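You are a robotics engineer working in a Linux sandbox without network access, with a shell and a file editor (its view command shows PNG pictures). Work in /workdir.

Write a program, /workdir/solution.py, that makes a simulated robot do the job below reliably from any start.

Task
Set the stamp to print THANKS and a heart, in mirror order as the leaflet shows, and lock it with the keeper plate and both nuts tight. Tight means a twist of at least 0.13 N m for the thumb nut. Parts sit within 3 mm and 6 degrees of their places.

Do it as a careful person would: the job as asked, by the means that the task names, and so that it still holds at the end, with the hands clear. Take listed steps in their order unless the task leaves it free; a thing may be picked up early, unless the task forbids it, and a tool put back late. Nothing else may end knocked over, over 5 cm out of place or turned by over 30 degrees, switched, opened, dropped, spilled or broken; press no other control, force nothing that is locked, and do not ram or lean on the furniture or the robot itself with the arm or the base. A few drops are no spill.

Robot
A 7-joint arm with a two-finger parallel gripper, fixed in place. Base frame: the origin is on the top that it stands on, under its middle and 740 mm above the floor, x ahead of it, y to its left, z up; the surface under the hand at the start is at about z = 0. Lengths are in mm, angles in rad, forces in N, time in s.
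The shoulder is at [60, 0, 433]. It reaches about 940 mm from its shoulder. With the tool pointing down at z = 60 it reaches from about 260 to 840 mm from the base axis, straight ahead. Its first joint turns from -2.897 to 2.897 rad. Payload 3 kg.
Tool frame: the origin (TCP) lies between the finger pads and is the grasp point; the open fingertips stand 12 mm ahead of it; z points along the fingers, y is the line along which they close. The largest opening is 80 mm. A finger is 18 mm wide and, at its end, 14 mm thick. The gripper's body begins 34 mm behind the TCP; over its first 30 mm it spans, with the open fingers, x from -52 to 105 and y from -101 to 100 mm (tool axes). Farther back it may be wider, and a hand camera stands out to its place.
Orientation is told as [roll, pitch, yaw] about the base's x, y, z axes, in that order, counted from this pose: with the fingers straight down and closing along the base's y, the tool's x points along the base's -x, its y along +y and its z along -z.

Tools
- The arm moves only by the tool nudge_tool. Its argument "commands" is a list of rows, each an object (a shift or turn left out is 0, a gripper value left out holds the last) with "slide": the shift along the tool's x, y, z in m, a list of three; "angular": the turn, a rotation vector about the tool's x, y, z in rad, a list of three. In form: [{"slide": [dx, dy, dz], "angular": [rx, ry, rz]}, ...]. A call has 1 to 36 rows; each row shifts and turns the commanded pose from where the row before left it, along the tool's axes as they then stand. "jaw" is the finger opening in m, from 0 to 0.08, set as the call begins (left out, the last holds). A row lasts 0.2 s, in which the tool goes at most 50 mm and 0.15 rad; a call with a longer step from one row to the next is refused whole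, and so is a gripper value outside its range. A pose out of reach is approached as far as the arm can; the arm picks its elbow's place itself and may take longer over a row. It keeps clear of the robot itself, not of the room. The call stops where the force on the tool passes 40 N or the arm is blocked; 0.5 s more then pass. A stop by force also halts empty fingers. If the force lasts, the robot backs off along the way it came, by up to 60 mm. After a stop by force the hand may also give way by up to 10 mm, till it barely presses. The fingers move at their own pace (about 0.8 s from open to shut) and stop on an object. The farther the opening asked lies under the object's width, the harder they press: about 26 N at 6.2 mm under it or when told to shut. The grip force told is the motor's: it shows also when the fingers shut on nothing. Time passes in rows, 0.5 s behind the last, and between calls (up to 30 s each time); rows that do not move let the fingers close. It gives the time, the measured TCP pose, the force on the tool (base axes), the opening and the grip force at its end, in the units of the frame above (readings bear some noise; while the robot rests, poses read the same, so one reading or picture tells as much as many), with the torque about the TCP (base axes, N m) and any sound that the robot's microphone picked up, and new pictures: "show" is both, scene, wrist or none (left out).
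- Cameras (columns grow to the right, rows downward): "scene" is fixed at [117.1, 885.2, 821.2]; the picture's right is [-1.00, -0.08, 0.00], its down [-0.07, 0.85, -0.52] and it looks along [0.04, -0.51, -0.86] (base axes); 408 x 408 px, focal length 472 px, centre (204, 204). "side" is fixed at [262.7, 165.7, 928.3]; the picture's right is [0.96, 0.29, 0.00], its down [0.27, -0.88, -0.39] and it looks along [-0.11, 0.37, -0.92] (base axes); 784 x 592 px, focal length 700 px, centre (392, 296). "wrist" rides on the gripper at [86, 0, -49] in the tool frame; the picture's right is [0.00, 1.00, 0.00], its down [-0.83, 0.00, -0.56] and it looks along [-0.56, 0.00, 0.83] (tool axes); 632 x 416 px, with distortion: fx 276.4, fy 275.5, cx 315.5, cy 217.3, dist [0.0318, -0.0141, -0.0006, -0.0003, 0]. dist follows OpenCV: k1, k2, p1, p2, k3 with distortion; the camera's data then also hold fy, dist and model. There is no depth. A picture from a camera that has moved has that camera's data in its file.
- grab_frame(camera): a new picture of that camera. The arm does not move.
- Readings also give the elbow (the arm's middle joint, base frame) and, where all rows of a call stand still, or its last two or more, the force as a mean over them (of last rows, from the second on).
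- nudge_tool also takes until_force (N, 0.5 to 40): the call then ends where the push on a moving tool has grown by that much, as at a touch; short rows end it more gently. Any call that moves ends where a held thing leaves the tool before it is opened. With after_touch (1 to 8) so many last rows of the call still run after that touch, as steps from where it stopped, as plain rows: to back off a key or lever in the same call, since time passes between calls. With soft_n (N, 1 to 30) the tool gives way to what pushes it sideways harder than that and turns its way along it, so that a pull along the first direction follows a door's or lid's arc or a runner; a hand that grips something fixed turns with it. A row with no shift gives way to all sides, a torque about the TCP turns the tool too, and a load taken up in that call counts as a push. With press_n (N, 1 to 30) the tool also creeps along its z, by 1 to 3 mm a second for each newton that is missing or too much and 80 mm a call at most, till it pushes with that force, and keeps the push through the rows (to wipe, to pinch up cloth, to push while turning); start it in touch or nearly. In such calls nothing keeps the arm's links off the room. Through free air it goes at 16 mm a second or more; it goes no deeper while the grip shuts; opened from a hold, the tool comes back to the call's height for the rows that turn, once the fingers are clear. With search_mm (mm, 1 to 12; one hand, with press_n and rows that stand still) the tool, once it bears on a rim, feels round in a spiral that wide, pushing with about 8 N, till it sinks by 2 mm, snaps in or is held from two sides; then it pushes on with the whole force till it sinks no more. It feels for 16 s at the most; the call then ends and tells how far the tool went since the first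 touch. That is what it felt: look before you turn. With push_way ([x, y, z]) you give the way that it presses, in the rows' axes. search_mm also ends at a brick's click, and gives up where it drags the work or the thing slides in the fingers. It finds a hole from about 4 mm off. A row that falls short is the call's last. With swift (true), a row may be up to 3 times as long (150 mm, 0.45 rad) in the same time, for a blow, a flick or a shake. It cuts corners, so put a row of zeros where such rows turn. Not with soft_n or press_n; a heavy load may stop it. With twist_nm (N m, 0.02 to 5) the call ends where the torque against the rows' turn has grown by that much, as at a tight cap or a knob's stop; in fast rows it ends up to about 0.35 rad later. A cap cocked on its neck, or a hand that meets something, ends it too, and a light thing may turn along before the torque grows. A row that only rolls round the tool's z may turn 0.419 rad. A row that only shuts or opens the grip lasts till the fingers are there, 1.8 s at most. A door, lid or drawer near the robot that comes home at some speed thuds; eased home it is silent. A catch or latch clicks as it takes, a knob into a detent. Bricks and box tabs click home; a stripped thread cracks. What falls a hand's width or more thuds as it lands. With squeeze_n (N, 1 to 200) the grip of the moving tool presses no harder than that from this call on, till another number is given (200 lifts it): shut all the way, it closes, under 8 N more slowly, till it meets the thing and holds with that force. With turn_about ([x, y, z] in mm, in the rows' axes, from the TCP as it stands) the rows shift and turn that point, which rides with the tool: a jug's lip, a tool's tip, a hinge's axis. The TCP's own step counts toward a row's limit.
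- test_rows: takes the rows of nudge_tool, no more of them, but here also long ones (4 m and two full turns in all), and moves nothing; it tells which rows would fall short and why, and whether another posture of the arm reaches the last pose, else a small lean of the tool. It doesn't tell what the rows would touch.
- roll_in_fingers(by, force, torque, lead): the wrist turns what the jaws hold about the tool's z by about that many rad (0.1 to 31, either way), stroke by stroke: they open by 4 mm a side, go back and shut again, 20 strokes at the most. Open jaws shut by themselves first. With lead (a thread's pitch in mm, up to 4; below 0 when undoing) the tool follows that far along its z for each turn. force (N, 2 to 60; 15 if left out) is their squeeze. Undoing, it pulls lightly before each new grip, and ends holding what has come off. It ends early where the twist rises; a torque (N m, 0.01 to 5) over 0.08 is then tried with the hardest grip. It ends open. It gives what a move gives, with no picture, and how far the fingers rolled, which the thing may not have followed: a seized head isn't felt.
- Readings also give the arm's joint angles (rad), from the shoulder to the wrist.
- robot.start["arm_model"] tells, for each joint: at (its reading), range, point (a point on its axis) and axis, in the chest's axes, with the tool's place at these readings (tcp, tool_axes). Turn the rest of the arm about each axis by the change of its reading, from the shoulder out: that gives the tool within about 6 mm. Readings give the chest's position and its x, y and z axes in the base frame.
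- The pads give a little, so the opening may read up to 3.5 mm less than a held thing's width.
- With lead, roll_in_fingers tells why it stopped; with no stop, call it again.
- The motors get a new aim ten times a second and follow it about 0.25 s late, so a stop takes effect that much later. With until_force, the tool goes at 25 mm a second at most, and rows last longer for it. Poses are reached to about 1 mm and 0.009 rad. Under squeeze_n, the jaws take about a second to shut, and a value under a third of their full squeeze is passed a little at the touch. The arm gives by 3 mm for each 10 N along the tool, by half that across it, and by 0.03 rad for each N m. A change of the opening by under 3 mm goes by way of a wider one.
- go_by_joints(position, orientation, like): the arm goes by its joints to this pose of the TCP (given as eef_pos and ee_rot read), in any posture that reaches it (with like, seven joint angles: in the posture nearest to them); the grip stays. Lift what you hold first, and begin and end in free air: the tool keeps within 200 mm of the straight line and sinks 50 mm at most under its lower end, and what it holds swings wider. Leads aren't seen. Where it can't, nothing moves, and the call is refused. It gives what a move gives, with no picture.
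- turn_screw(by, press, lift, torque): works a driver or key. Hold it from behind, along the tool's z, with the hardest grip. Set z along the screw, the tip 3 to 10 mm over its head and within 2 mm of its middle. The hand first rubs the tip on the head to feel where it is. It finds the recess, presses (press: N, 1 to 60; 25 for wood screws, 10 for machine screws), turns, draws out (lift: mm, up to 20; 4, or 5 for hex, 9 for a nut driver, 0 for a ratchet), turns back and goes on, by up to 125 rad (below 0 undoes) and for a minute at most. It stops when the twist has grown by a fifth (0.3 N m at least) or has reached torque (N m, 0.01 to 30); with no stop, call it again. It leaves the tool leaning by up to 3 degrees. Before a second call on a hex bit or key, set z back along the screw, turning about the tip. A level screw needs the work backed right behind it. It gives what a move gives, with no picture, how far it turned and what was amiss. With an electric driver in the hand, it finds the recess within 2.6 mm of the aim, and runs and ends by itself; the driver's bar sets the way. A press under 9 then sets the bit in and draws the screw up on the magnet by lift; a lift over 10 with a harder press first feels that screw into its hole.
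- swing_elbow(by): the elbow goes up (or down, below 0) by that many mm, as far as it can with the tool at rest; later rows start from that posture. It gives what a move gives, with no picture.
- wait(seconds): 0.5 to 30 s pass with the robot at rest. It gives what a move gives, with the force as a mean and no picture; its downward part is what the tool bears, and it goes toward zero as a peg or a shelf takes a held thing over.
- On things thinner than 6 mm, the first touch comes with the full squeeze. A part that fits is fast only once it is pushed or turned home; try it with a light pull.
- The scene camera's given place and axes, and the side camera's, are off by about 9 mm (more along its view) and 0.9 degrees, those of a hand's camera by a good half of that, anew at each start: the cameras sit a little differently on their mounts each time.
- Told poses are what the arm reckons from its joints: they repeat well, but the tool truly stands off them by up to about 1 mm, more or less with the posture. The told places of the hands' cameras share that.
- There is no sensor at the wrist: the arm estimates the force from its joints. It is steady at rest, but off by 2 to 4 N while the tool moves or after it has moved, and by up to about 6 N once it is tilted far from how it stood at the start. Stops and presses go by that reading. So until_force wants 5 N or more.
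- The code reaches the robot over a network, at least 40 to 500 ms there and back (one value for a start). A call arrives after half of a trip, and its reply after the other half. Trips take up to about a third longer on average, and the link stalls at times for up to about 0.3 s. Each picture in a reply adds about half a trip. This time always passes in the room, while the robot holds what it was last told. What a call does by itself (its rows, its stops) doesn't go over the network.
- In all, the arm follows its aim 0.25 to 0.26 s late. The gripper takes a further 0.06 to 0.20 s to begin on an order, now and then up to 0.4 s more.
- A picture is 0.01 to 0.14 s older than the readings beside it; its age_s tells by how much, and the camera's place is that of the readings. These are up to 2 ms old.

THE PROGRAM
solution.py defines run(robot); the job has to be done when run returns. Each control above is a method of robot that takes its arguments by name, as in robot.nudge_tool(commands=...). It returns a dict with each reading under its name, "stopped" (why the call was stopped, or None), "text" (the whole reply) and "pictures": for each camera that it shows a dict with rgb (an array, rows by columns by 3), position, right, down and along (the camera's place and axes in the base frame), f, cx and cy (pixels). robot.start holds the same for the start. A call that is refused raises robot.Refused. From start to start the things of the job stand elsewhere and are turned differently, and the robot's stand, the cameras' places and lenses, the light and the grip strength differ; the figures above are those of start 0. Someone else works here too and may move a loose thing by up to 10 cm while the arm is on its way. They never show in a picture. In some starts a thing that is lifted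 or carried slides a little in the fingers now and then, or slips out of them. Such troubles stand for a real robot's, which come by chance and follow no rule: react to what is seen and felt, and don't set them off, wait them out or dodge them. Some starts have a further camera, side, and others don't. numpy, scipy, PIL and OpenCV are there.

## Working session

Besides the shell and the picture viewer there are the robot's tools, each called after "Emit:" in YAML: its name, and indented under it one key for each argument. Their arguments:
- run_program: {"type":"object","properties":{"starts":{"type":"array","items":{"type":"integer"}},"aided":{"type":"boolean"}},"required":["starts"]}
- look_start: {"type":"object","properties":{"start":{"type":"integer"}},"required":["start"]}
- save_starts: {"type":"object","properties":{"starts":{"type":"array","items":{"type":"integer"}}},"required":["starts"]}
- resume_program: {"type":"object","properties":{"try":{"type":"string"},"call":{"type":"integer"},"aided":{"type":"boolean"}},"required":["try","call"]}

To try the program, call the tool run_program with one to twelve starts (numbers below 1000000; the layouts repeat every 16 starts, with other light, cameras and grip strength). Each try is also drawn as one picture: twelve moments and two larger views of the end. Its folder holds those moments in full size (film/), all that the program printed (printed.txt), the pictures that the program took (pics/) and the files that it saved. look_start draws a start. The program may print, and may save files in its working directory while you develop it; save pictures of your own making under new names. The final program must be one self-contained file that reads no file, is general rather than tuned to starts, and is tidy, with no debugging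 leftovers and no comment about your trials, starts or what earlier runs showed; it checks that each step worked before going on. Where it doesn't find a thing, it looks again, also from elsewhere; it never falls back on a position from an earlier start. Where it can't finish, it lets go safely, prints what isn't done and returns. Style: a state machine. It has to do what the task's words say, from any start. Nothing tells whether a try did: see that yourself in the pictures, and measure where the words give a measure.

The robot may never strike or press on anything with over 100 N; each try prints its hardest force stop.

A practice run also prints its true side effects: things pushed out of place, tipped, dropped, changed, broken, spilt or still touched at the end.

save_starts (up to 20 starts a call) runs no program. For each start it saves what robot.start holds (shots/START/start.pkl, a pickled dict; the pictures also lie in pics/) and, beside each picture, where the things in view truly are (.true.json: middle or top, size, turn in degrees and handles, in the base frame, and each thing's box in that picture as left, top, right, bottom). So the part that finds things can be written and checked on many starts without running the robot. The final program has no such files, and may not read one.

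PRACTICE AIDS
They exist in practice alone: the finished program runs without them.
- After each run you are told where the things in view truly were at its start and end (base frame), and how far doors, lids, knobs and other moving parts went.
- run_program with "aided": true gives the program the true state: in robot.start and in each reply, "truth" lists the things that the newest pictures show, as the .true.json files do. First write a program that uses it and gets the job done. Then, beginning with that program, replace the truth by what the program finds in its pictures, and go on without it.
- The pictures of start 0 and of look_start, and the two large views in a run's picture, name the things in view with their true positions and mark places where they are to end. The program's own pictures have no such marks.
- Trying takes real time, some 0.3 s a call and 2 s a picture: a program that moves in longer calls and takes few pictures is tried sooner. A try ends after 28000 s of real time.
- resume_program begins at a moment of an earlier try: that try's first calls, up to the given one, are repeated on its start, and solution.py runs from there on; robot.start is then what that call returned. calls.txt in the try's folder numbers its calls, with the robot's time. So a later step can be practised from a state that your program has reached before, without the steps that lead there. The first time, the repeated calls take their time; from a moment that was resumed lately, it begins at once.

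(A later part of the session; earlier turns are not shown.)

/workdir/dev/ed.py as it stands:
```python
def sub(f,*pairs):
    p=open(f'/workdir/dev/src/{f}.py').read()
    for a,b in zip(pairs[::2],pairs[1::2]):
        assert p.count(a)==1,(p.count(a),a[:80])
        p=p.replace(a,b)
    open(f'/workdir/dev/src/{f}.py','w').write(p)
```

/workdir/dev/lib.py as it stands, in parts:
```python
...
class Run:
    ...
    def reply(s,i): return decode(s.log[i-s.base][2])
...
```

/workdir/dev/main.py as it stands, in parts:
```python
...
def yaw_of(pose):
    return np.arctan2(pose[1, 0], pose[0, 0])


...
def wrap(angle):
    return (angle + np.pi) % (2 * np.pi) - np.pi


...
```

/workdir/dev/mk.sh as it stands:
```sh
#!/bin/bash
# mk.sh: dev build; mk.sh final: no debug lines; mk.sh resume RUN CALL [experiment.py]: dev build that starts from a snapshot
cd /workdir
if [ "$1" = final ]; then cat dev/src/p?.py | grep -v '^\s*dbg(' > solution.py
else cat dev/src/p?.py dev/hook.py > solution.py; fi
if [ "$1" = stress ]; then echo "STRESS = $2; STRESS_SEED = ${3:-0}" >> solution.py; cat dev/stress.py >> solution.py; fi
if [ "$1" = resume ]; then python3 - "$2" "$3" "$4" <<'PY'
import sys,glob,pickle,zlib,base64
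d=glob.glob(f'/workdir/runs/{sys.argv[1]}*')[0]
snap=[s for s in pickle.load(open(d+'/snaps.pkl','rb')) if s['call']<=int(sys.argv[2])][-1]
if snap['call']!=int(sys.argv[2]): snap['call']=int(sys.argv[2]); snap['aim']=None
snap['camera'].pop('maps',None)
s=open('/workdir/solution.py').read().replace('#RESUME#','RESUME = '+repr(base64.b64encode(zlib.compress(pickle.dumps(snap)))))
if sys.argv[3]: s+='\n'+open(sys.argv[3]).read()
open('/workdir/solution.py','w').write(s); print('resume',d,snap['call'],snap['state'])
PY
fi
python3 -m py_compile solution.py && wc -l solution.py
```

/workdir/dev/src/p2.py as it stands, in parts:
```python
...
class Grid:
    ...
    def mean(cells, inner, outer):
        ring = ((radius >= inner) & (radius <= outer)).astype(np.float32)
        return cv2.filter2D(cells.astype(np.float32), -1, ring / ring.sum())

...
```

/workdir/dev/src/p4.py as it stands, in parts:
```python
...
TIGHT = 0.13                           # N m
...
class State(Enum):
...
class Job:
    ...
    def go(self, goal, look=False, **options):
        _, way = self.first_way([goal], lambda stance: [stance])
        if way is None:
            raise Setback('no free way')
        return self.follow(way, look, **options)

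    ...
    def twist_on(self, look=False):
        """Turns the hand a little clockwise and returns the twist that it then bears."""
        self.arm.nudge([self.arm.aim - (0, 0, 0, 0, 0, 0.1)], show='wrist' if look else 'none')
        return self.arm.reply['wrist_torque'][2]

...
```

View /tmp/a.png

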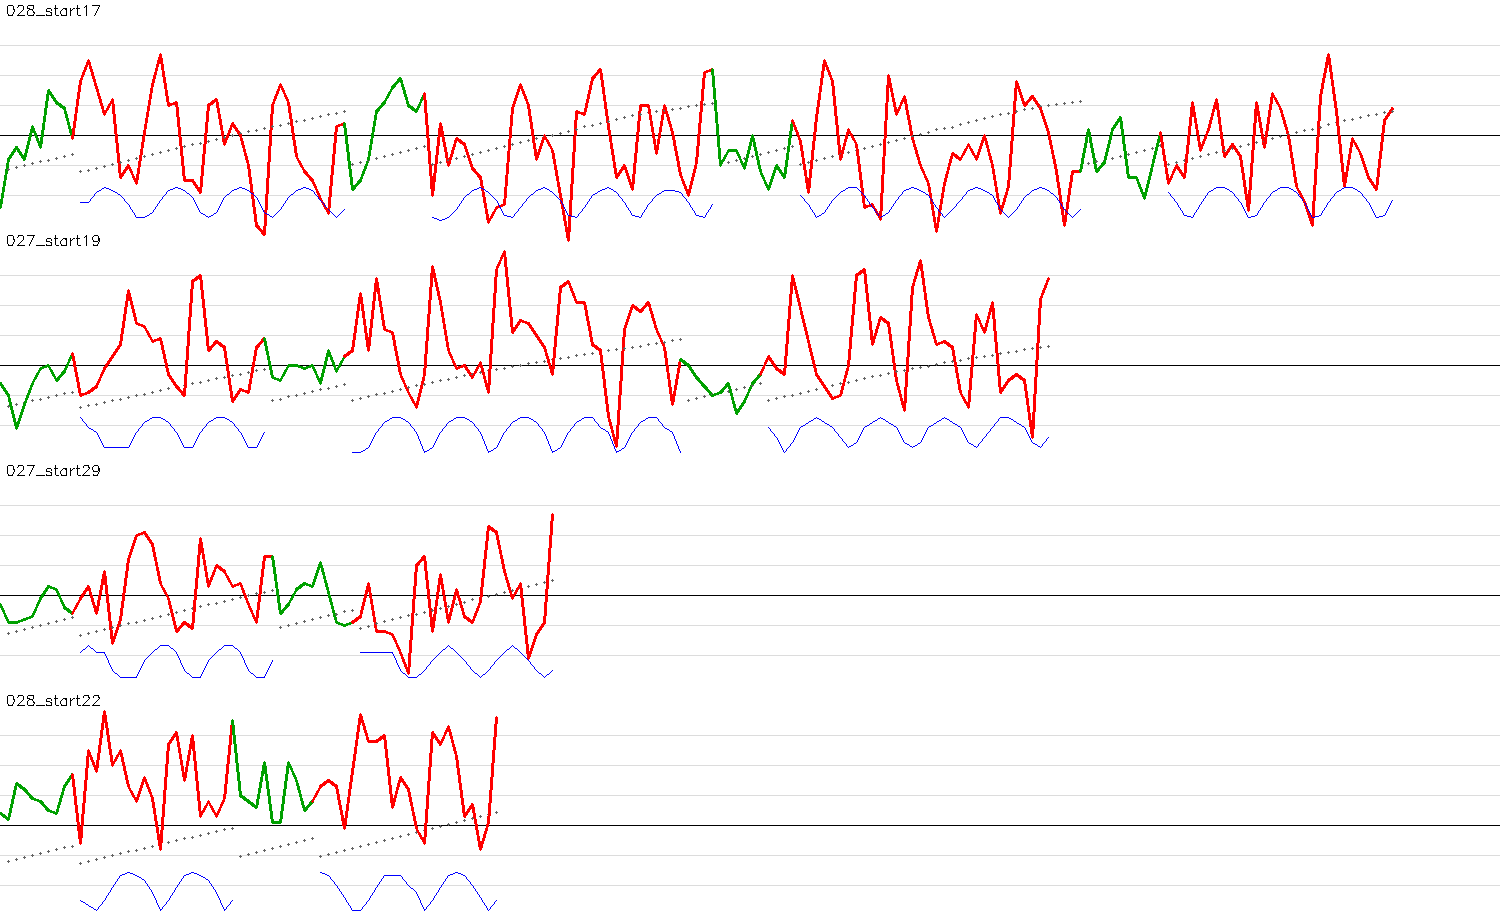

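```bash
cd /workdir; cat > /tmp/tw3.py <<'EOF'
import sys,glob,pickle,numpy as np
np.set_printoptions(precision=2,suppress=True,linewidth=220)
for d in sorted(glob.glob('/workdir/runs/02[3-8]_start*')):
    try: log=pickle.load(open(d+'/log.pkl','rb'))
    except Exception: continue
    seg=[];prev=None;strokes=[]
    for i,(n,kw,r) in enumerate(log):
        if isinstance(r,str) or n not in('nudge_tool',): continue
        c=kw['commands']
        if len(c)==1 and 'angular' in c[0] and abs(c[0]['angular'][2]-0.1)<0.012 and r['grip_width']<25:
            dth=(prev['ee_rot'][2]-r['ee_rot'][2]+np.pi)%(2*np.pi)-np.pi
            seg.append((r['grip_force']*(r['grip_width']-prev['grip_width'])/1000/dth,r['grip_force'],dth))
        elif seg: strokes.append(np.array(seg)); seg=[]
        prev=r
    if strokes: print(d[-11:],'F %.0f'%np.median(strokes[0][:,1]),'max',np.array([s[1:,0].max() for s in strokes]),'last',np.array([s[-1,0] for s in strokes]))
EOF
python /tmp/tw3.py
```

```text
023_start10 F 22 max [0.1] last [0.09]
023_start11 F 23 max [0.14 0.22] last [0.14 0.09]
024_start10 F 22 max [0.13 0.12] last [0.12 0.12]
024_start12 F 22 max [0.13 0.14] last [0.07 0.07]
024_start14 F 21 max [0.09 0.09] last [0.09 0.09]
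024_start15 F 23 max [0.15 0.14 0.13 0.13] last [0.07 0.06 0.06 0.06]
/024_start9 F 22 max [0.12] last [0.07]Traceback (most recent call last):
  File "/tmp/tw3.py", line 15, in <module>
    if strokes: print(d[-11:],'F %.0f'%np.median(strokes[0][:,1]),'max',np.array([s[1:,0].max() for s in strokes]),'last',np.array([s[-1,0] for s in strokes]))
                                                                                  ~~~~~~~~~~~^^
    return umr_maximum(a, axis, None, out, keepdims, initial, where)
ValueError: zero-size array to reduction operation maximum which has no identity
```

```bash
cd /workdir; sed -i 's/elif seg: strokes.append(np.array(seg)); seg=\[\]/elif seg: strokes+=[np.array(seg)]*(len(seg)>2); seg=[]/; s/02\[3-8\]/02[5-8]/' /tmp/tw3.py; python /tmp/tw3.py
```

```text
027_start16 F 30 max [0.21 0.21] last [0.09 0.2 ]
027_start19 F 25 max [0.16 0.18 0.16] last [ 0.16 -0.21  0.11]
027_start23 F 26 max [0.16 0.14] last [0.09 0.11]
027_start24 F 28 max [0.14 0.15] last [0.14 0.13]
027_start25 F 26 max [0.17 0.15] last [0.08 0.11]
027_start29 F 27 max [0.19 0.12] last [0.18 0.08]
027_start31 F 30 max [0.21 0.21] last [0.2  0.12]
028_start16 F 30 max [0.2  0.21] last [0.1 0.1]
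028_start17 F 28 max [0.16 0.15 0.13 0.15] last [0.08 0.15 0.08 0.15]
028_start18 F 24 max [0.17 0.17] last [0.1  0.17]
028_start22 F 21 max [0.11 0.11] last [0.1  0.09]
```

```bash
cd /workdir/dev; cat > /tmp/e.py <<'EOF'
import sys; sys.path.insert(0,'/workdir/dev')
from ed import sub
sub('p4',
'''        apart; the twist is greatest there, so there it is measured and there the fingers let go."""''',
'''        apart; the twist is greatest there, so there it is measured and there the fingers let go.
        The arm reads it only roughly, but it is at least what that wedging takes."""''',
'''        for count in range(int((high - low) / 0.1)):
            twist = self.twist_on(look=count % 4 == 3) - idle
''','''        for count in range(int((high - low) / TWIST_STEP)):
            reading = self.twist_on(look=count % 4 == 3) - idle
''',
'''            self.bites += [twist] * biting
            enough = len(self.bites) >= 3 and np.mean(self.bites) > TIGHT + 0.03
            if abs(wrap(yaw_of(self.frame.pose) - frame_yaw)) > 0.06 \\
                    or (biting and (enough or self.arm.aim[5] < low + 0.95)):
''','''            self.bites += [reading] * biting
            wedging = self.arm.reply['grip_force'] * np.diff(widths).max() / 1000 / TWIST_STEP
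            twist = max(np.mean(self.bites), wedging) if len(self.bites) >= 3 else 0
            if abs(wrap(yaw_of(self.frame.pose) - frame_yaw)) > 0.06 \\
                    or (biting and (twist > TIGHT + 0.025 or self.arm.aim[5] < low + 0.95)):
''',
'''np.array(widths), self.arm.reply['grip_force'])''','''np.array(widths), wedging)''',
'''        if not biting or len(self.bites) < 3:
''','''        if not biting or not twist:
''',
'''        if np.mean(self.bites) < TIGHT and len(self.bites) < 12:
            return State.TIGHTEN
        self.twists[self.stud] = np.mean(self.bites)
''','''        if twist < TIGHT and len(self.bites) < 12:
            return State.TIGHTEN
        self.twists[self.stud] = twist
''',
'''(0, 0, 0, 0, 0, 0.1)], show''','''(0, 0, 0, 0, 0, TWIST_STEP)], show''',
'''TIGHT = 0.13                           # N m
''','''TIGHT = 0.13                           # N m
TWIST_STEP = 0.1
''')
EOF
python /tmp/e.py; cat stress.py; cd ..; dev/mk.sh stress "{'block':0.4,'plate':0.7,'nut':0.5}" 11
```

```text
# ---- development only: deliberate drops, to practise the recovery ----
_follow = Job.follow
_rng = None
_dropped = set()
def _stress_follow(self, way, look=False, **options):
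    global _rng
    if _rng is None: _rng = np.random.default_rng(int(abs(self.robot.start['pictures']['scene']['position'].sum()) * 1000) + STRESS_SEED)
    key = (self.wanted, self.stud)
    stances = spread([self.arm.aim, *way], CARRYING, 0.14) if self.held is not None else []
    if len(stances) > 4 and key not in _dropped:
        _dropped.add(key)
        if _rng.random() < STRESS.get(self.wanted, STRESS['block']):
            n = _rng.integers(1, min(len(stances) - 1, 33))
            self.arm.nudge(stances[:n])
            self.arm.nudge(stances[n:n + 3], jaw=(self.arm.opening + 14) / 1000)
            raise Setback('INJECTED drop')
    return _follow(self, way, look, **options)
Job.follow = _stress_follow
2297 solution.py
```

```bash
cd /workdir; dev/mk.sh; grep -c STRESS solution.py
```

```text
2276 solution.py
0
```

Emit:
run_program:
  starts: [20,21,26,27,28,30,32,33]

```text
start 20: the program ran to its end; ended at 798 s after 450 calls; force stops 0; side effects: none; picture: runs/029_start20/film.png
truly, at the start (base frame, mm): stamp frame middle [32.0, 437.0, 14.0], turned 46.0 degrees; letter t block middle [-325.0, 448.0, 13.0], turned -48.0 degrees; letter h block middle [195.0, 572.0, 13.0], turned 34.0 degrees; letter a block middle [-83.0, 440.0, 13.0], turned 18.0 degrees; letter n block middle [252.0, 517.0, 13.0], turned 23.0 degrees; letter k block middle [-108.0, 259.0, 13.0], turned 15.0 degrees; letter s block middle [121.0, 563.0, 13.0], turned -119.0 degrees; heart block middle [33.0, 535.0, 13.0], turned -166.0 degrees; keeper plate middle [119.0, 367.0, 15.0], turned 46.0 degrees; thumb nut middle [-158.0, 334.0, 6.0], turned 20.0 degrees; thumb nut middle [254.0, 416.0, 6.0], turned -65.0 degrees; plate rest middle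 [119.0, 367.0, 6.0], turned 46.0 degrees; leaflet middle [-85.0, 665.0, 133.0], turned 49.0 degrees
truly, at the end (base frame, mm): stamp frame middle [32.0, 437.0, 14.0], turned 46.0 degrees; letter t block middle [70.0, 477.0, 21.0], turned 46.0 degrees; letter h block middle [58.0, 464.0, 21.0], turned 46.0 degrees; letter a block middle [45.0, 451.0, 21.0], turned 46.0 degrees; letter n block middle [32.0, 438.0, 21.0], turned 46.0 degrees; letter k block middle [20.0, 425.0, 21.0], turned 46.0 degrees; letter s block middle [7.0, 412.0, 21.0], turned -134.0 degrees; heart block middle [-7.0, 398.0, 21.0], turned 46.0 degrees; keeper plate middle [31.0, 437.0, 16.0], turned 45.0 degrees; thumb nut middle [-38.0, 366.0, 24.0], turned 11.0 degrees; thumb nut middle [102.0, 509.0, 24.0], turned -71.0 degrees; plate rest middle [120.0, 367.0, 6.0], turned 46.0 degrees; leaflet middle [-85.0, 665.0, 133.0], turned 49.0 degrees; low diamond tile middle [-218.0, 204.0, 7.0], turned 38.0 degrees; tall diamond tile middle [-162.0, 148.0, 11.0], turned 47.0 degrees; tall diamond tile middle [-275.0, 261.0, 11.0], turned 50.0 degrees
Twist on the first nut: about 0.22 N m
Twist on the second nut: about 0.20 N m
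The stamp is set and locked.

start 21: the program ran to its end; ended at 902 s after 553 calls; force stops 0; side effects: none; picture: runs/029_start21/film.png
truly, at the start (base frame, mm): stamp frame middle [46.0, 396.0, 14.0], turned 40.0 degrees; letter t block middle [-37.0, 253.0, 13.0], turned 125.0 degrees; letter h block middle [84.0, 559.0, 13.0], turned 173.0 degrees; letter a block middle [32.0, 502.0, 13.0], turned 128.0 degrees; letter n block middle [142.0, 576.0, 13.0], turned 42.0 degrees; letter k block middle [203.0, 235.0, 13.0], turned -129.0 degrees; letter s block middle [315.0, 370.0, 13.0], turned 165.0 degrees; heart block middle [-18.0, 448.0, 13.0], turned -23.0 degrees; keeper plate middle [165.0, 344.0, 15.0], turned 43.0 degrees; thumb nut middle [-92.0, 277.0, 6.0], turned 74.0 degrees; thumb nut middle [215.0, 503.0, 6.0], turned -5.0 degrees; leaflet middle [-120.0, 587.0, 133.0], turned 44.0 degrees; plate rest middle [165.0, 344.0, 6.0], turned 43.0 degrees; tall diamond tile middle [-240.0, 226.0, 11.0], turned 50.0 degrees; low diamond tile middle [-183.0, 169.0, 7.0], turned 38.0 degrees
truly, at the end (base frame, mm): stamp frame middle [46.0, 396.0, 14.0], turned 40.0 degrees; letter t block middle [88.0, 431.0, 21.0], turned 40.0 degrees; letter h block middle [74.0, 420.0, 21.0], turned 40.0 degrees; letter a block middle [60.0, 408.0, 21.0], turned 40.0 degrees; letter n block middle [47.0, 396.0, 21.0], turned 40.0 degrees; letter k block middle [33.0, 385.0, 21.0], turned 40.0 degrees; letter s block middle [19.0, 373.0, 21.0], turned 40.0 degrees; heart block middle [4.0, 361.0, 21.0], turned 40.0 degrees; keeper plate middle [46.0, 396.0, 16.0], turned 40.0 degrees; thumb nut middle [-30.0, 331.0, 24.0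], turned 25.0 degrees; thumb nut middle [123.0, 460.0, 24.0], turned -2.0 degrees; plate rest middle [165.0, 344.0, 6.0], turned 43.0 degrees; leaflet middle [-120.0, 587.0, 133.0], turned 44.0 degrees; low diamond tile middle [-183.0, 169.0, 7.0], turned 38.0 degrees; tall diamond tile middle [-240.0, 226.0, 11.0], turned 50.0 degrees
SET_BLOCK (T): the part has slid too far in the fingers
Twist on the first nut: about 0.18 N m
Twist on the second nut: about 0.17 N m
The stamp is set and locked.

start 26: the program ran to its end; ended at 715 s after 472 calls; force stops 0; side effects: none; picture: runs/029_start26/film.png
truly, at the start (base frame, mm): stamp frame middle [507.0, 265.0, 14.0], turned -5.0 degrees; letter t block middle [294.0, 367.0, 13.0], turned 177.0 degrees; letter h block middle [734.0, 171.0, 13.0], turned 153.0 degrees; letter a block middle [317.0, 212.0, 13.0], turned 15.0 degrees; letter n block middle [709.0, 103.0, 13.0], turned 29.0 degrees; letter k block middle [478.0, 378.0, 13.0], turned 110.0 degrees; letter s block middle [618.0, 378.0, 13.0], turned -137.0 degrees; heart block middle [426.0, 353.0, 13.0], turned 125.0 degrees; keeper plate middle [465.0, 108.0, 15.0], turned -22.0 degrees; thumb nut middle [309.0, 87.0, 6.0], turned -8.0 degrees; thumb nut middle [621.0, 161.0, 6.0], turned 171.0 degrees; plate rest middle [465.0, 108.0, 6.0], turned -22.0 degrees; leaflet middle [469.0, 526.0, 133.0], turned -1.0 degrees; low diamond tile middle [140.0, 249.0, 7.0], turned -7.0 degrees
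truly, at the end (base frame, mm): stamp frame middle [506.0, 264.0, 14.0], turned -6.0 degrees; letter t block middle [561.0, 259.0, 21.0], turned -6.0 degrees; letter h block middle [543.0, 261.0, 21.0], turned -6.0 degrees; letter a block middle [525.0, 262.0, 21.0], turned -6.0 degrees; letter n block middle [507.0, 265.0, 21.0], turned -6.0 degrees; letter k block middle [489.0, 266.0, 21.0], turned -6.0 degrees; letter s block middle [471.0, 268.0, 21.0], turned 174.0 degrees; heart block middle [452.0, 270.0, 21.0], turned -6.0 degrees; keeper plate middle [507.0, 265.0, 16.0], turned -6.0 degrees; thumb nut middle [407.0, 274.0, 24.0], turned -69.0 degrees; thumb nut middle [606.0, 254.0, 24.0], turned 171.0 degrees; plate rest middle [465.0, 108.0, 6.0], turned -22.0 degrees; leaflet middle [469.0, 526.0, 133.0], turned -1.0 degrees; low diamond tile middle [140.0, 249.0, 7.0], turned -7.0 degrees; tall diamond tile middle [140.0, 329.0, 11.0], turned 5.0 degrees
Twist on the first nut: about 0.25 N m
Twist on the second nut: about 0.18 N m
The stamp is set and locked.

start 27: the program ran to its end; ended at 445 s after 231 calls; force stops 0; side effects: none; picture: runs/029_start27/film.png
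truly, at the start (base frame, mm): stamp frame middle [549.0, 304.0, 14.0], turned -5.0 degrees; letter t block middle [451.0, 405.0, 13.0], turned -64.0 degrees; letter h block middle [763.0, 226.0, 13.0], turned -68.0 degrees; letter a block middle [505.0, 380.0, 13.0], turned -71.0 degrees; letter n block middle [821.0, 291.0, 13.0], turned 45.0 degrees; letter k block middle [388.0, 310.0, 13.0], turned -37.0 degrees; letter s block middle [685.0, 28.0, 13.0], turned 51.0 degrees; heart block middle [276.0, 357.0, 13.0], turned 95.0 degrees; keeper plate middle [550.0, 187.0, 15.0], turned -4.0 degrees; thumb nut middle [349.0, 190.0, 6.0], turned -1.0 degrees; thumb nut middle [721.0, 345.0, 6.0], turned -130.0 degrees; plate rest middle [550.0, 187.0, 6.0], turned -4.0 degrees
truly, at the end (base frame, mm): stamp frame middle [549.0, 304.0, 14.0], turned -5.0 degrees; letter t block middle [604.0, 299.0, 21.0], turned -5.0 degrees; letter h block middle [586.0, 300.0, 21.0], turned 175.0 degrees; letter a block middle [568.0, 302.0, 21.0], turned -5.0 degrees; letter n block middle [550.0, 304.0, 21.0], turned 175.0 degrees; letter k block middle [497.0, 308.0, 21.0], turned 175.0 degrees; letter s block middle [516.0, 307.0, 21.0], turned -4.0 degrees; heart block middle [276.0, 357.0, 13.0], turned 95.0 degrees; keeper plate middle [550.0, 187.0, 15.0], turned -4.0 degrees; thumb nut middle [349.0, 190.0, 6.0], turned -1.0 degrees; thumb nut middle [721.0, 345.0, 6.0], turned -130.0 degrees; tall diamond tile middle [190.0, 379.0, 11.0], turned 5.0 degrees; low diamond tile middle [190.0, 299.0, 7.0], turned -7.0 degrees; tall diamond tile middle [190.0, 219.0, 11.0], turned 2.0 degrees; low diamond tile middle [90.0, 379.0, 7.0], turned 3.0 degrees; low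 diamond tile middle [90.0, 299.0, 7.0], turned -4.0 degrees
Not done: the K block, the S block, the heart block, the plate, the first nut, the second nut

start 28: the program ran to its end; ended at 849 s after 589 calls; force stops 0; side effects: none; picture: runs/029_start28/film.png
truly, at the start (base frame, mm): stamp frame middle [217.0, 573.0, 14.0], turned 50.0 degrees; letter t block middle [111.0, 610.0, 13.0], turned -15.0 degrees; letter h block middle [558.0, 578.0, 13.0], turned 103.0 degrees; letter a block middle [39.0, 502.0, 13.0], turned 99.0 degrees; letter n block middle [435.0, 659.0, 13.0], turned -17.0 degrees; letter k block middle [66.0, 403.0, 13.0], turned 37.0 degrees; letter s block middle [370.0, 489.0, 13.0], turned -82.0 degrees; heart block middle [304.0, 725.0, 13.0], turned 76.0 degrees; keeper plate middle [309.0, 531.0, 15.0], turned 47.0 degrees; thumb nut middle [199.0, 379.0, 6.0], turned 39.0 degrees; thumb nut middle [487.0, 471.0, 6.0], turned -20.0 degrees; tall diamond tile middle [-63.0, 402.0, 11.0], turned 50.0 degrees; low diamond tile middle [-6.0, 346.0, 7.0], turned 38.0 degrees; low diamond tile middle [-134.0, 332.0, 7.0], turned 48.0 degrees; low diamond tile middle [-77.0, 275.0, 7.0], turned 41.0 degrees; tall diamond tile middle [50.0, 289.0, 11.0], turned 47.0 degrees
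truly, at the end (base frame, mm): stamp frame middle [218.0, 571.0, 14.0], turned 49.0 degrees; letter t block middle [254.0, 613.0, 21.0], turned 49.0 degrees; letter h block middle [242.0, 599.0, 21.0], turned -131.0 degrees; letter a block middle [230.0, 586.0, 21.0], turned 49.0 degrees; letter n block middle [219.0, 572.0, 21.0], turned -131.0 degrees; letter k block middle [207.0, 558.0, 21.0], turned 49.0 degrees; letter s block middle [195.0, 545.0, 21.0], turned -131.0 degrees; heart block middle [183.0, 531.0, 21.0], turned 49.0 degrees; keeper plate middle [218.0, 571.0, 16.0], turned 49.0 degrees; thumb nut middle [153.0, 495.0, 24.0], turned 32.0 degrees; thumb nut middle [283.0, 647.0, 24.0], turned -21.0 degrees; plate rest middle [309.0, 531.0, 6.0], turned 47.0 degrees; leaflet middle [48.0, 776.0, 133.0], turned 45.0 degrees; low diamond tile middle [-6.0, 346.0, 7.0], turned 38.0 degrees; tall diamond tile middle [50.0, 289.0, 11.0], turned 47.0 degrees; tall diamond tile middle [-63.0, 402.0, 11.0], turned 50.0 degrees
SET_BLOCK (H): stopped in row 13: the held thing left the tool; the commanded pose is now the measured one
SET_BLOCK (A): the part has slid too far in the fingers
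Twist on the first nut: about 0.16 N m
Twist on the second nut: about 0.25 N m
The stamp is set and locked.

start 30: the program ran to its end; ended at 538 s after 319 calls; force stops 0; side effects: none; picture: runs/029_start30/film.png
truly, at the start (base frame, mm): stamp frame middle [574.0, 249.0, 14.0], turned 5.0 degrees; letter t block middle [402.0, 267.0, 13.0], turned -155.0 degrees; letter h block middle [765.0, 193.0, 13.0], turned 61.0 degrees; letter a block middle [768.0, 135.0, 13.0], turned -125.0 degrees; letter n block middle [720.0, 97.0, 13.0], turned -161.0 degrees; letter k block middle [440.0, 348.0, 13.0], turned -114.0 degrees; letter s block middle [708.0, 155.0, 13.0], turned -167.0 degrees; heart block middle [344.0, 350.0, 13.0], turned 156.0 degrees; keeper plate middle [560.0, 116.0, 15.0], turned 2.0 degrees; thumb nut middle [357.0, 242.0, 6.0], turned -169.0 degrees; thumb nut middle [659.0, 325.0, 6.0], turned -122.0 degrees; leaflet middle [585.0, 495.0, 133.0], turned 1.0 degrees; tall diamond tile middle [240.0, 329.0, 11.0], turned 5.0 degrees; low diamond tile middle [240.0, 249.0, 7.0], turned -7.0 degrees; plate rest middle [560.0, 116.0, 6.0], turned 2.0 degrees; tall diamond tile middle [240.0, 169.0, 11.0], turned 2.0 degrees
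truly, at the end (base frame, mm): stamp frame middle [574.0, 249.0, 14.0], turned 5.0 degrees; letter t block middle [473.0, -1.0, 13.0], turned 167.0 degrees; letter h block middle [765.0, 193.0, 13.0], turned 61.0 degrees; letter a block middle [768.0, 135.0, 13.0], turned -125.0 degrees; letter n block middle [720.0, 97.0, 13.0], turned -161.0 degrees; letter k block middle [440.0, 348.0, 13.0], turned -114.0 degrees; letter s block middle [708.0, 155.0, 13.0], turned -167.0 degrees; heart block middle [344.0, 350.0, 13.0], turned 156.0 degrees; keeper plate middle [560.0, 116.0, 15.0], turned 2.0 degrees; thumb nut middle [357.0, 242.0, 6.0], turned -169.0 degrees; thumb nut middle [659.0, 325.0, 6.0], turned -122.0 degrees; plate rest middle [560.0, 116.0, 6.0], turned 2.0 degrees; tall diamond tile middle [240.0, 169.0, 11.0], turned 2.0 degrees; low diamond tile middle [240.0, 249.0, 7.0], turned -7.0 degrees; tall diamond tile middle [240.0, 329.0, 11.0], turned 5.0 degrees
GRIP (T): the fingers shut to 28.9 mm
GRIP (T): the fingers shut to 28.9 mm
GRIP (T): the fingers shut to 28.9 mm
GRIP (T): the fingers shut to 28.9 mm
GRIP (T): the fingers shut to 28.9 mm
GRIP (T): the fingers shut to 28.9 mm
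GRIP (T): the fingers shut to 28.9 mm
GRIP (T): the fingers shut to 28.9 mm
GRIP (T): the fingers shut to 28.9 mm
GRIP (T): the fingers shut to 28.9 mm
GRIP (T): the fingers shut to 28.9 mm
GRIP (T): the fingers shut to 28.9 mm
GRIP (T): the fingers shut to 28.9 mm
GRIP (T): the fingers shut to 28.9 mm
GRIP (T): the fingers shut to 28.9 mm
GRIP (T): the fingers shut to 28.9 mm
GRIP (T): the fingers shut to 28.9 mm
GRIP (T): the fingers shut to 28.9 mm
Not done: the T block, the H block, the A block, the N block, the K block, the S block, the heart block, the plate, the first nut, the second nut

start 32: the program ran to its end; ended at 750 s after 475 calls; force stops 0; side effects: none; picture: runs/029_start32/film.png
truly, at the start (base frame, mm): stamp frame middle [55.0, 495.0, 14.0], turned 43.0 degrees; letter t block middle [-93.0, 341.0, 13.0], turned 156.0 degrees; letter h block middle [274.0, 478.0, 13.0], turned 168.0 degrees; letter a block middle [-121.0, 439.0, 13.0], turned 164.0 degrees; letter n block middle [357.0, 388.0, 13.0], turned -107.0 degrees; letter k block middle [-59.0, 397.0, 13.0], turned -144.0 degrees; letter s block middle [190.0, 709.0, 13.0], turned 139.0 degrees; heart block middle [-78.0, 479.0, 13.0], turned -110.0 degrees; keeper plate middle [77.0, 392.0, 15.0], turned 44.0 degrees; thumb nut middle [-31.0, 513.0, 6.0], turned -39.0 degrees; thumb nut middle [329.0, 608.0, 6.0], turned -148.0 degrees; plate rest middle [77.0, 392.0, 6.0], turned 44.0 degrees
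truly, at the end (base frame, mm): stamp frame middle [55.0, 495.0, 14.0], turned 42.0 degrees; letter t block middle [95.0, 532.0, 21.0], turned 42.0 degrees; letter h block middle [82.0, 520.0, 21.0], turned 42.0 degrees; letter a block middle [69.0, 508.0, 21.0], turned 42.0 degrees; letter n block middle [55.0, 496.0, 21.0], turned 42.0 degrees; letter k block middle [42.0, 484.0, 21.0], turned 42.0 degrees; letter s block middle [29.0, 471.0, 21.0], turned 42.0 degrees; heart block middle [15.0, 459.0, 21.0], turned 42.0 degrees; keeper plate middle [55.0, 495.0, 16.0], turned 42.0 degrees; thumb nut middle [129.0, 562.0, 24.0], turned -80.0 degrees; thumb nut middle [-19.0, 427.0, 24.0], turned -158.0 degrees; plate rest middle [77.0, 392.0, 6.0], turned 44.0 degrees; leaflet middle [-104.0, 669.0, 133.0], turned 42.0 degrees; low diamond tile middle [-183.0, 240.0, 7.0], turned 38.0 degrees
SET_PLATE (plate): stopped in row 6: the held thing left the tool; the commanded pose is now the measured one
Twist on the first nut: about 0.14 N m
Twist on the second nut: about 0.21 N m
The stamp is set and locked.

start 33: the program ran to its end; ended at 881 s after 502 calls; force stops 0; side effects: none; picture: runs/029_start33/film.png
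truly, at the start (base frame, mm): stamp frame middle [347.0, 314.0, 14.0], turned -1.0 degrees; letter t block middle [55.0, 478.0, 13.0], turned -177.0 degrees; letter h block middle [306.0, 102.0, 13.0], turned -112.0 degrees; letter a block middle [163.0, 390.0, 13.0], turned 40.0 degrees; letter n block middle [443.0, 67.0, 13.0], turned 151.0 degrees; letter k block middle [338.0, 386.0, 13.0], turned -47.0 degrees; letter s block middle [579.0, 265.0, 13.0], turned -158.0 degrees; heart block middle [256.0, 396.0, 13.0], turned 113.0 degrees; keeper plate middle [343.0, 217.0, 15.0], turned 3.0 degrees; thumb nut middle [146.0, 297.0, 6.0], turned 129.0 degrees; thumb nut middle [503.0, 344.0, 6.0], turned 102.0 degrees; plate rest middle [343.0, 217.0, 6.0], turned 3.0 degrees; leaflet middle [364.0, 546.0, 133.0], turned 2.0 degrees
truly, at the end (base frame, mm): stamp frame middle [347.0, 314.0, 14.0], turned -1.0 degrees; letter t block middle [402.0, 312.0, 21.0], turned -1.0 degrees; letter h block middle [384.0, 313.0, 21.0], turned 179.0 degrees; letter a block middle [366.0, 313.0, 21.0], turned -1.0 degrees; letter n block middle [348.0, 313.0, 21.0], turned -1.0 degrees; letter k block middle [330.0, 314.0, 21.0], turned -1.0 degrees; letter s block middle [312.0, 314.0, 21.0], turned 179.0 degrees; heart block middle [293.0, 314.0, 21.0], turned -1.0 degrees; keeper plate middle [484.0, 122.0, 3.0], turned 15.0 degrees; thumb nut middle [146.0, 297.0, 6.0], turned 129.0 degrees; thumb nut middle [503.0, 344.0, 6.0], turned 102.0 degrees; plate rest middle [468.0, 188.0, 6.0], turned 19.0 degrees; leaflet middle [364.0, 546.0, 133.0], turned 2.0 degrees
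GRIP (plate): the fingers shut to 0.0 mm
GRIP (plate): the fingers shut to 0.0 mm
GRIP (plate): the fingers shut to 0.0 mm
GRIP (plate): the fingers shut to 0.0 mm
SET_PLATE (plate): the part has slid too far in the fingers
PUT_ASIDE (plate): stopped in row 11: the held thing left the tool; the commanded pose is now the measured one
GRIP (plate): the fingers shut to 0.0 mm
GRIP (plate): the fingers shut to 0.0 mm
GRIP (plate): the fingers shut to 0.0 mm
GRIP (plate): the fingers shut to 0.0 mm
GRIP (plate): the fingers shut to 0.0 mm
GRIP (plate): the fingers shut to 0.0 mm
GRIP (plate): the fingers shut to 0.0 mm
GRIP (plate): the fingers shut to 0.0 mm
GRIP (plate): the fingers shut to 0.0 mm
GRIP (plate): the fingers shut to 0.0 mm
GRIP (plate): the fingers shut to 0.0 mm
Not done: the plate, the first nut, the second nut
```

```bash
cd /workdir; cut -c1-170 runs/029_start30/dbg.txt | head -90
```

```text
[0] STATE SURVEY None 0.0
[7]    outline plate 0.8 [552.65 122.22  12.  ]
[7]    outline frame 0.87 [566.65 252.22   0.  ]
[7]    found [566.65 252.22   0.  ] [552.65 122.22  12.  ] [(array([ -5., 386.]), 1, -202, 218), (array([ -7., 390.]), 1, 371, 791)]
[7] STATE CALIBRATE None 16.0
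[15]    mount [ 91.67  -1.88 -52.93] -6.86 15 [573.75 249.13  -6.86] 4.92
[15]    leaflets [array([362., 391., 793., 403.]), array([-208.,  374.,  212.,  383.])]
[15]    lumps [[763, 192], [651, 322]]
[15]    lumps [[262, 171]]
[15]    lumps [[262, 171]]
[15]    lumps [[262, 171]]
[15]    lumps [[262, 171]]
[15]    lumps [[262, 171]]
[15]    measure T [401.55 264.85  -6.86] -153.99 0.0 0.84
[15]    measure nut [659.62 324.21  -6.86] 0.0 0.0 0.98
[15]    lumps [[262, 171]]
[15]    measure nut [658.15 325.75  -6.86] -0.41 0.0 0.96
[15]    lumps [[262, 171]]
[15]    measure S [708.62 159.08  -6.86] 14.81 0.0 0.84
[15]    lumps [[262, 171]]
[15]    measure nut [658.25 325.48  -6.86] -0.15 0.0 0.88
[15]    measure nut [658.24 325.5   -6.86] -0.51 0.0 0.87
[15]    lumps [[262, 171]]
[15]    loose [('H', [765.0, 194.0], False), ('T', [751.0, 140.0], False), ('A', [768.0, 135.0], False), ('heart', [344.0, 351.0], False), ('nut', [356.0, 244.0], False),
[15] STATE CHOOSE None 42.8
[15] STATE APPROACH T 42.8
[16]    grip [403.34 265.73  14.14   0.     0.     3.6 ] True 21.7 39.7 0.59 1 28.86
[17]    measure K [436.15 348.58  -6.86] -113.66 0.0 0.91
[17]    measure heart [339.44 350.45  -6.86] 154.41 0.0 0.85
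[17]    measure T [397.89 266.66  -6.86] -155.78 0.0 0.88
[17]    measure nut [352.46 241.41  -6.86] -0.18 0.0 0.96
[17]    measure T [401.33 265.64  -6.86] -154.49 0.0 0.5
[17]    lumps [[262, 171]]
[17] STATE GRIP T 57.8
[21]    shut [ 0.38 -0.38 -0.44  0.   -0.    0.  ] 28.9 26.1
[21] SETBACK the fingers shut to 28.9 mm
[21] STATE RECOVER T 65.0
[23] STATE EXAMINE T 67.4
[25]    measure K [437.25 348.31  -6.86] -113.56 0.0 0.88
[25]    measure heart [341.5  349.86  -6.86] 156.1 0.0 0.98
[25]    measure T [399.53 266.85  -6.86] -155.29 0.0 0.98
[25]    measure nut [354.21 241.69  -6.86] 0.16 0.0 0.89
[25]    measure K [437.25 348.31  -6.86] -113.54 0.0 0.88
[25]    measure heart [341.5  349.86  -6.86] 156.1 0.0 0.98
[25]    measure nut [354.21 241.69  -6.86] -0.02 0.0 0.89
[25]    lumps [[262, 171]]
[27]    measure heart [339.47 355.2   -6.86] 155.72 0.0 0.93
[27]    measure T [398.42 271.46  -6.86] -154.85 0.0 0.92
[27]    measure K [436.5  353.46  -6.86] -113.57 0.0 0.85
[27]    measure nut [352.64 246.43  -6.86] 0.13 0.0 0.92
[27]    measure K [437.13 348.28  -6.86] -110.61 0.0 0.56
[27]    measure heart [339.48 355.18  -6.86] 155.81 0.0 0.93
[27]    measure T [400.03 268.17  -6.86] -153.11 0.0 0.52
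[27]    measure nut [355.32 240.32  -6.86] 0.22 0.0 0.53
[27]    lumps [[262, 171]]
[29]    measure heart [344.2  351.61  -6.86] 155.92 0.0 0.91
[29]    measure T [402.7  268.01  -6.86] -154.51 0.0 0.85
[29]    measure nut [357.55 243.18  -6.86] -0.0 0.0 0.81
[29]    measure heart [339.35 353.68  -6.86] 157.06 0.0 0.44
[29]    measure T [398.37 270.17  -6.86] -152.63 0.0 0.5
[29]    measure nut [352.54 247.08  -6.86] 0.13 0.0 0.53
[29]    lumps [[262, 171]]
[29] STATE APPROACH T 77.5
[30]    grip [404.51 268.87  14.14   0.     0.     0.44] True 21.7 39.7 0.59 1 26.04
[31]    measure T [404.17 268.44  -6.86] -154.62 0.0 0.79
[31]    measure nut [358.84 243.36  -6.86] -0.22 0.0 0.91
[31]    measure T [404.17 268.44  -6.86] -154.6 0.0 0.79
[31]    measure nut [358.85 243.36  -6.86] -0.21 0.0 0.91
[31]    lumps [[262, 171]]
[31] STATE GRIP T 79.8
[35]    shut [0.52 0.5  0.06 0.   0.   0.  ] 28.9 26.2
[35] SETBACK the fingers shut to 28.9 mm
[35] STATE RECOVER T 87.2
[37] STATE EXAMINE T 89.9
[39]    measure heart [344.85 351.15  -6.86] 155.86 0.0 0.97
[39]    measure T [403.37 267.16  -6.86] -155.12 0.0 0.84
[39]    measure K [440.78 349.43  -6.86] -114.72 0.0 0.82
[39]    measure nut [357.66 242.77  -6.86] -0.0 0.0 0.81
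[39]    measure K [435.01 352.06  -6.86] -115.19 0.0 0.48
[39]    measure heart [344.84 351.16  -6.86] 155.9 0.0 0.97
[39]    measure nut [357.67 242.78  -6.86] -0.22 0.0 0.81
[39]    lumps [[262, 171]]
[41]    measure T [400.56 271.44  -6.86] -155.74 0.0 0.94
[41]    measure heart [341.25 355.56  -6.86] 155.29 0.0 0.95
[41]    measure K [438.13 353.35  -6.86] -113.48 0.0 0.88
[41]    measure nut [354.44 246.83  -6.86] -0.23 0.0 1.0
[41]    measure heart [341.26 355.55  -6.86] 155.38 0.0 0.96
[41]    measure T [401.77 268.19  -6.86] -158.77 0.0 0.53
[41]    measure K [438.15 353.37  -6.86] -113.07 0.0 0.87
[41]    measure nut [356.16 244.42  -6.86] -0.37 0.0 0.54
```

```bash
cd /workdir; cat dev/src/p2.py | sed -n 1,260p
```

```text
# ---------------------------------------------------------------------------------------------
# Seeing with the hand camera
# ---------------------------------------------------------------------------------------------

WARM = 0.25                            # wood and brass are warmer than the table by more than this


class Camera:
    """The lens and the mount of the hand camera, and the colour that it gives to the table."""

    def __init__(self, reading):
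        picture = reading['pictures']['wrist']
        self.size = picture['rgb'].shape[1::-1]
        self.lens = np.array([[picture['f'], 0, picture['cx'] - 0.5],
                              [0, picture.get('fy', picture['f']), picture['cy'] - 0.5], [0, 0, 1]])
        self.maps = cv2.initUndistortRectifyMap(self.lens, np.array(picture.get('dist', [0.0] * 5)),
                                                None, self.lens, self.size, cv2.CV_32FC1)
        told = rigid(picture['position'])
        axes = np.array([picture['right'], picture['down'], picture['along']]).T
        told[:3, :3] = Rotation.from_matrix(axes).as_matrix()
        self.mount = inv(pose_of(np.r_[reading['eef_pos'], reading['ee_rot']])) @ told
        self.mount_error = 11.0
        self.table_colour = np.zeros(3, np.float32)


class View:
    """One picture of the hand camera, free of distortion, as logarithms of red, green and blue."""

    def __init__(self, camera, reading):
        self.camera = camera
        self.tool = pose_of(np.r_[reading['eef_pos'], reading['ee_rot']])
        self.opening = reading['grip_width']
        rgb = reading['pictures']['wrist']['rgb'].astype(np.float32)
        rgb = cv2.remap(rgb, *camera.maps, cv2.INTER_CUBIC, borderMode=cv2.BORDER_REPLICATE)
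        self.rgb = cv2.GaussianBlur(np.maximum(rgb, 0), (0, 0), 0.6)

    @property
    def pose(self):
        return self.tool @ self.camera.mount

    @property
    def eye(self):
        return self.pose[:3, 3]

    def project(self, points):
        local = apply(inv(self.pose), points) @ self.camera.lens.T
        return local[:, :2] / np.maximum(local[:, 2:], 1e-3)

    def rays(self, pixels):
        return np.c_[pixels, np.ones(len(pixels))] @ inv(self.camera.lens).T @ self.pose[:3, :3].T

    def sees(self, points, solids=(), border=8):
        """Which points lie in the picture with neither a finger nor a solid in front of them."""
        pixels = self.project(points)
        seen = ((pixels > border) & (pixels < np.array(self.camera.size) - border)).all(1)
        fingers = [solid(self.tool, corners) for corners in finger_boxes(self.opening)]
        seen[seen] = ~(hidden(points[seen], self.eye, fingers, self.camera.mount_error)
                       | hidden(points[seen], self.eye, solids))
        return seen

    def flatten(self, grid, z, solids=()):
        """The picture laid on a level plane, as log colours relative to the table's, and where
        that plane is in sight."""
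        to_camera = inv(self.pose) @ grid.pose(z)
        warp = self.camera.lens @ to_camera[:3, [0, 1, 3]]
        rgb = cv2.warpPerspective(self.rgb, warp, (grid.count,) * 2, borderMode=cv2.BORDER_REPLICATE,
                                  flags=cv2.INTER_LINEAR | cv2.WARP_INVERSE_MAP)
        coarse = Grid(grid.centre, grid.half, max(grid.step, grid.half / 60))
        seen = self.sees(coarse.points(z), solids, 3).reshape(coarse.count, -1).astype(np.uint8)
        seen = cv2.resize(seen, rgb.shape[:2], interpolation=cv2.INTER_NEAREST_EXACT) > 0
        return np.log(rgb + 6) - self.camera.table_colour, seen

    def ground(self, reach):
        """The point of the table that the picture is centred on, at most `reach` from the eye."""
        axis = self.pose[:3, :3] @ (0, -0.15, 1)
        return self.eye + axis * min(self.eye[2] / max(-axis[2], 1e-3), reach)


class Grid:
    """A square of cells on a level plane; columns run along x and rows along y."""

    def __init__(self, centre, half, step):
        self.centre, self.half, self.step = np.array(centre[:2], float), half, step
        self.count = 2 * round(half / step) + 1
        self.corner = self.centre - step * (self.count // 2)

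    def pose(self, z):
        return rigid((*self.corner, z)) @ np.diag([self.step, self.step, 1, 1])

    def place(self, row, column):
        return self.corner + self.step * np.array([column, row]).T

    def points(self, z):
        rows, columns = np.indices((self.count,) * 2).reshape(2, -1)
        return np.c_[self.place(rows, columns), np.full(len(rows), z)]

    def covers(self, point, border):
        return (np.abs(point[:2] - self.centre) < self.half - border).all()

    def read(self, cells, points):
        index = np.round((points[:, :2] - self.corner) / self.step).astype(int)
        columns, rows = np.clip(index, 0, self.count - 1).T
        return cells[rows, columns]


def warmth(colours):
    return colours[..., 0] - colours[..., 2]


def redness(colours):
    return colours[..., 0] - colours[..., 1]


def find_outline(view, name, z, centre, half, solids=(), yaws=None):
    """The best match of the frame's or the plate's outline, lying level with its underside at z.
    Returns a score from 0 to 1 and the pose."""
    top = SHAPES[name].boxes[0][1, 2]
    grid = Grid(centre, half + 125, 2.0)
    colours, seen = view.flatten(grid, z + top, solids)
    if name == 'plate':
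        shade, soft = warmth(colours), 0.04
        outer, inner = rectangle(116, 22, 0, 4), rectangle(64.7, 11.8, 0, 6)
        points, normals = np.r_[outer[0], inner[0]], np.r_[outer[1], -inner[1]]
    else:
        shade, soft = colours.mean(2), 0.012
        points, normals = rectangle(120, 34, 0, 4)
        seen &= cv2.dilate((warmth(colours) < -0.45).astype(np.uint8), np.ones((3, 3))) == 0
    shade = cv2.GaussianBlur(shade, (0, 0), 1.2)
    rise_y, rise_x = np.gradient(shade)
    scale = seen / (np.hypot(rise_x, rise_y) + soft)
    rise = np.pad(np.stack([rise_x * scale, rise_y * scale]), ((0, 0), (2, 2), (2, 2)))
    count, best = 2 * round(half / grid.step) + 1, (-1.0, None)
    first = grid.count // 2 - count // 2
    for yaw in np.arange(0, np.pi, 0.035) if yaws is None else yaws:
        turn = upright(0, 0, 0, yaw)
        cells = np.round(apply(turn, points)[:, :2] / grid.step).astype(int) + first + 2
        score = np.zeros((count, count), np.float32)
        for (column, row), (nx, ny, _) in zip(cells, apply(turn, normals).tolist()):
            window = rise[:, row:row + count, column:column + count]
            score += nx * window[0] + ny * window[1]
        row, column = np.unravel_index(score.argmax(), score.shape)
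        if score[row, column] / len(points) > best[0]:
            place = grid.place(row + first, column + first)
            best = (score[row, column] / len(points), upright(*place, z, yaw))
    return best


def glyph_templates():
    """For each turn of a block, on a 1 mm grid: its face, each glyph's shades with zero mean over
    the face, and weights for the bare wood that each glyph leaves."""
    yaws = np.arange(72) * np.pi / 36
    offsets = Grid((0, 0), 13, 1).points(0)
    inks = [cv2.GaussianBlur(draw_glyph(name) / 255, (0, 0), 7) for name in GLYPHS]
    faces, shades, bare = [], [], []
    for yaw in yaws:
        local = apply(upright(0, 0, 0, -yaw), offsets)[:, :2]
        columns, rows = np.clip(np.round(local * INK_SCALE) + INK_MIDDLE, 0, 2 * INK_MIDDLE).astype(int).T
        light = np.array([1 - ink[rows, columns] for ink in inks])
        faces.append((np.abs(local) < (8.4, 10.4)).all(1))
        shades.append((light - light[:, faces[-1]].mean(1, keepdims=True)) * faces[-1])
        bare.append((light > 0.9) * faces[-1])
    faces, shades, bare = (np.array(a, np.float32) for a in (faces, shades, bare))
    return yaws, faces, shades / norm(shades, axis=2, keepdims=True), bare / bare.sum(2, keepdims=True)


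GLYPH_YAWS, GLYPH_FACES, GLYPH_SHADES, GLYPH_BARE = glyph_templates()


def find_blocks(view, grid, z, solids):
    """Blocks that stand upright at the level z, on a 1 mm grid."""
    colours, seen = view.flatten(grid, z + GLYPH_LEVEL, solids)
    seen = cv2.erode(seen.astype(np.uint8), np.ones((13, 13)), borderValue=0) > 0
    wood = np.clip((warmth(colours) - 0.1) / 0.15, 0, 1)
    likely = seen & (cv2.blur(wood, (21, 21)) > 0.25) & (cv2.blur(wood, (91, 91)) < 0.6)
    rows, columns = np.nonzero(likely[13:-13, 13:-13])
    green_windows, wood_windows = (np.lib.stride_tricks.sliding_window_view(cells, (27, 27))
                                   for cells in (np.exp(colours[..., 1]), wood))
    scores = np.zeros((len(rows), len(GLYPHS)), np.float32)
    turns = np.zeros(scores.shape, int)
    for start in range(0, len(rows), 4000):
        some = slice(start, start + 4000)
        green, woody = (w[rows[some], columns[some]].reshape(-1, 27 * 27) for w in (green_windows, wood_windows))
        mean_square = (green @ GLYPH_FACES.T) ** 2 / GLYPH_FACES.sum(1)
        spread = np.sqrt(green ** 2 @ GLYPH_FACES.T - mean_square * (1 - 0.05 ** 2))
        match = np.tensordot(green, GLYPH_SHADES, (1, 2)) / spread[..., None]
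        match *= np.minimum(np.tensordot(woody, GLYPH_BARE, (1, 2)) / 0.9, 1)
        scores[some], turns[some] = match.max(1), match.argmax(1)
    rows, columns = rows + 13, columns + 13
    hue = cv2.blur(redness(colours), (15, 15))[rows, columns]
    brass = cv2.blur(warmth(colours), (15, 15))[rows, columns] > 0.62
    scores[(hue > 0.4) | brass, :-1] *= 0.6
    scores[hue < 0.3, -1] *= 0.6
    found, places = [], grid.place(rows, columns)
    while scores.max(initial=0) > 0.64:
        index, glyph = np.unravel_index(scores.argmax(), scores.shape)
        away = norm(places - places[index], axis=1)
        pose = upright(*places[index], z, GLYPH_YAWS[turns[index, glyph]])
        found.append(Thing(GLYPHS[glyph], pose, dict(zip(GLYPHS, scores[away < 4].max(0))),
                           norm(view.eye - pose[:3, 3])))
        scores[away < 16] = 0
    return found


def lacks_glyph(view, name, pose, solids):
    """Whether the face of a block in this pose would be in sight, but its glyph is not there."""
    face = GLYPH_FACES[0] > 0
    points = apply(pose, Grid((0, 0), 13, 1).points(GLYPH_LEVEL)[face])
    sight = view.eye - points.mean(0)
    if name not in GLYPHS or sight @ pose[:3, 2] < 0.5 * norm(sight) or not view.sees(points, solids).all():
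        return False
    green = cv2.remap(view.rgb, view.project(points)[None].astype(np.float32), None, cv2.INTER_LINEAR)[0, :, 1]
    return GLYPH_SHADES[0, GLYPHS.index(name), face] @ green < 0.45 * norm(green - green.mean())


def find_nuts(view, grid, z, solids):
    """Nuts that lie flat at the level z, on a 1 mm grid: brass rings with a dark hole."""
    colours, seen = view.flatten(grid, z + NUT_HIGH, solids)
    radius = norm(Grid((0, 0), 22, 1).points(0), axis=1).reshape(45, 45)

    def mean(cells, inner, outer):
        ring = ((radius >= inner) & (radius <= outer)).astype(np.float32)
        return cv2.filter2D(cells.astype(np.float32), -1, ring / ring.sum())

    yellow = warmth(colours) - 1.2 * np.maximum(redness(colours) - 0.25, 0)
    brass = np.clip((yellow - 0.45) / 0.35, 0, 1) * seen
    hole = mean(colours[..., 0], 5.5, 8.5) - mean(colours[..., 0], 0, 2.5)
    score = (mean(brass, 5, 9.5) - mean(brass, 17, 22)) * np.clip(0.5 + hole, 0, 1) + 0.05 * hole
    found = []
    while score.max() > 0.5:
        row, column = np.unravel_index(score.argmax(), score.shape)
        pose = upright(*grid.place(row, column), z, 0)
        found.append(Thing('nut', pose, {'nut': min(score.max(), 1.0)}, norm(view.eye - pose[:3, 3])))
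        cv2.circle(score, (int(column), int(row)), 20, 0, -1)
    return found


def find_lumps(view, grid, z, solids):
    """Wooden or brass things of about a part's size that lie on the level z in any way."""
    colours, seen = view.flatten(grid, z, solids)
    warm = cv2.morphologyEx((warmth(colours) > WARM).astype(np.uint8), cv2.MORPH_CLOSE, np.ones((5, 5)))
    warm = cv2.morphologyEx(warm * seen, cv2.MORPH_OPEN, np.ones((6, 6)))
    found = []
    count, labels, extents, middles = cv2.connectedComponentsWithStats(warm)
    for label, (*_, width, height, area), (column, row) in zip(range(1, count), extents[1:], middles[1:]):
        if area > 110 and max(width, height) < 90 and np.percentile(redness(colours)[labels == label], 25) < 0.36:
            place = view.eye + (np.r_[grid.place(row, column), z] - view.eye) * (1 - 12 / (view.eye[2] - z))
            found.append(Thing('lump', upright(*place[:2], z, 0), seen_from=norm(view.eye - place)))
    return found


def edge_offsets(view, shape, pose, solids, reach):
    """How far, in pixels, the picture's edges lie from the shape's. Returns the offsets, their
    slopes for a small motion of the shape in its own frame, and the number of edges looked for."""
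    to_camera = inv(view.pose) @ pose
    eye = inv(to_camera)[:3, 3]
    points, along, first, second = shape.edges.transpose(1, 0, 2)
    to_eye = (eye - points) / norm(eye - points, axis=1)[:, None]
    keep = ((first * to_eye).sum(1) > 0.01) & ((second * to_eye).sum(1) > 0.01)
    keep &= ~hidden(points, eye, [solid(np.eye(4), corners) for corners in shape.opaque], -0.3)
    keep[keep] = view.sees(apply(pose, points[keep]), solids)
```

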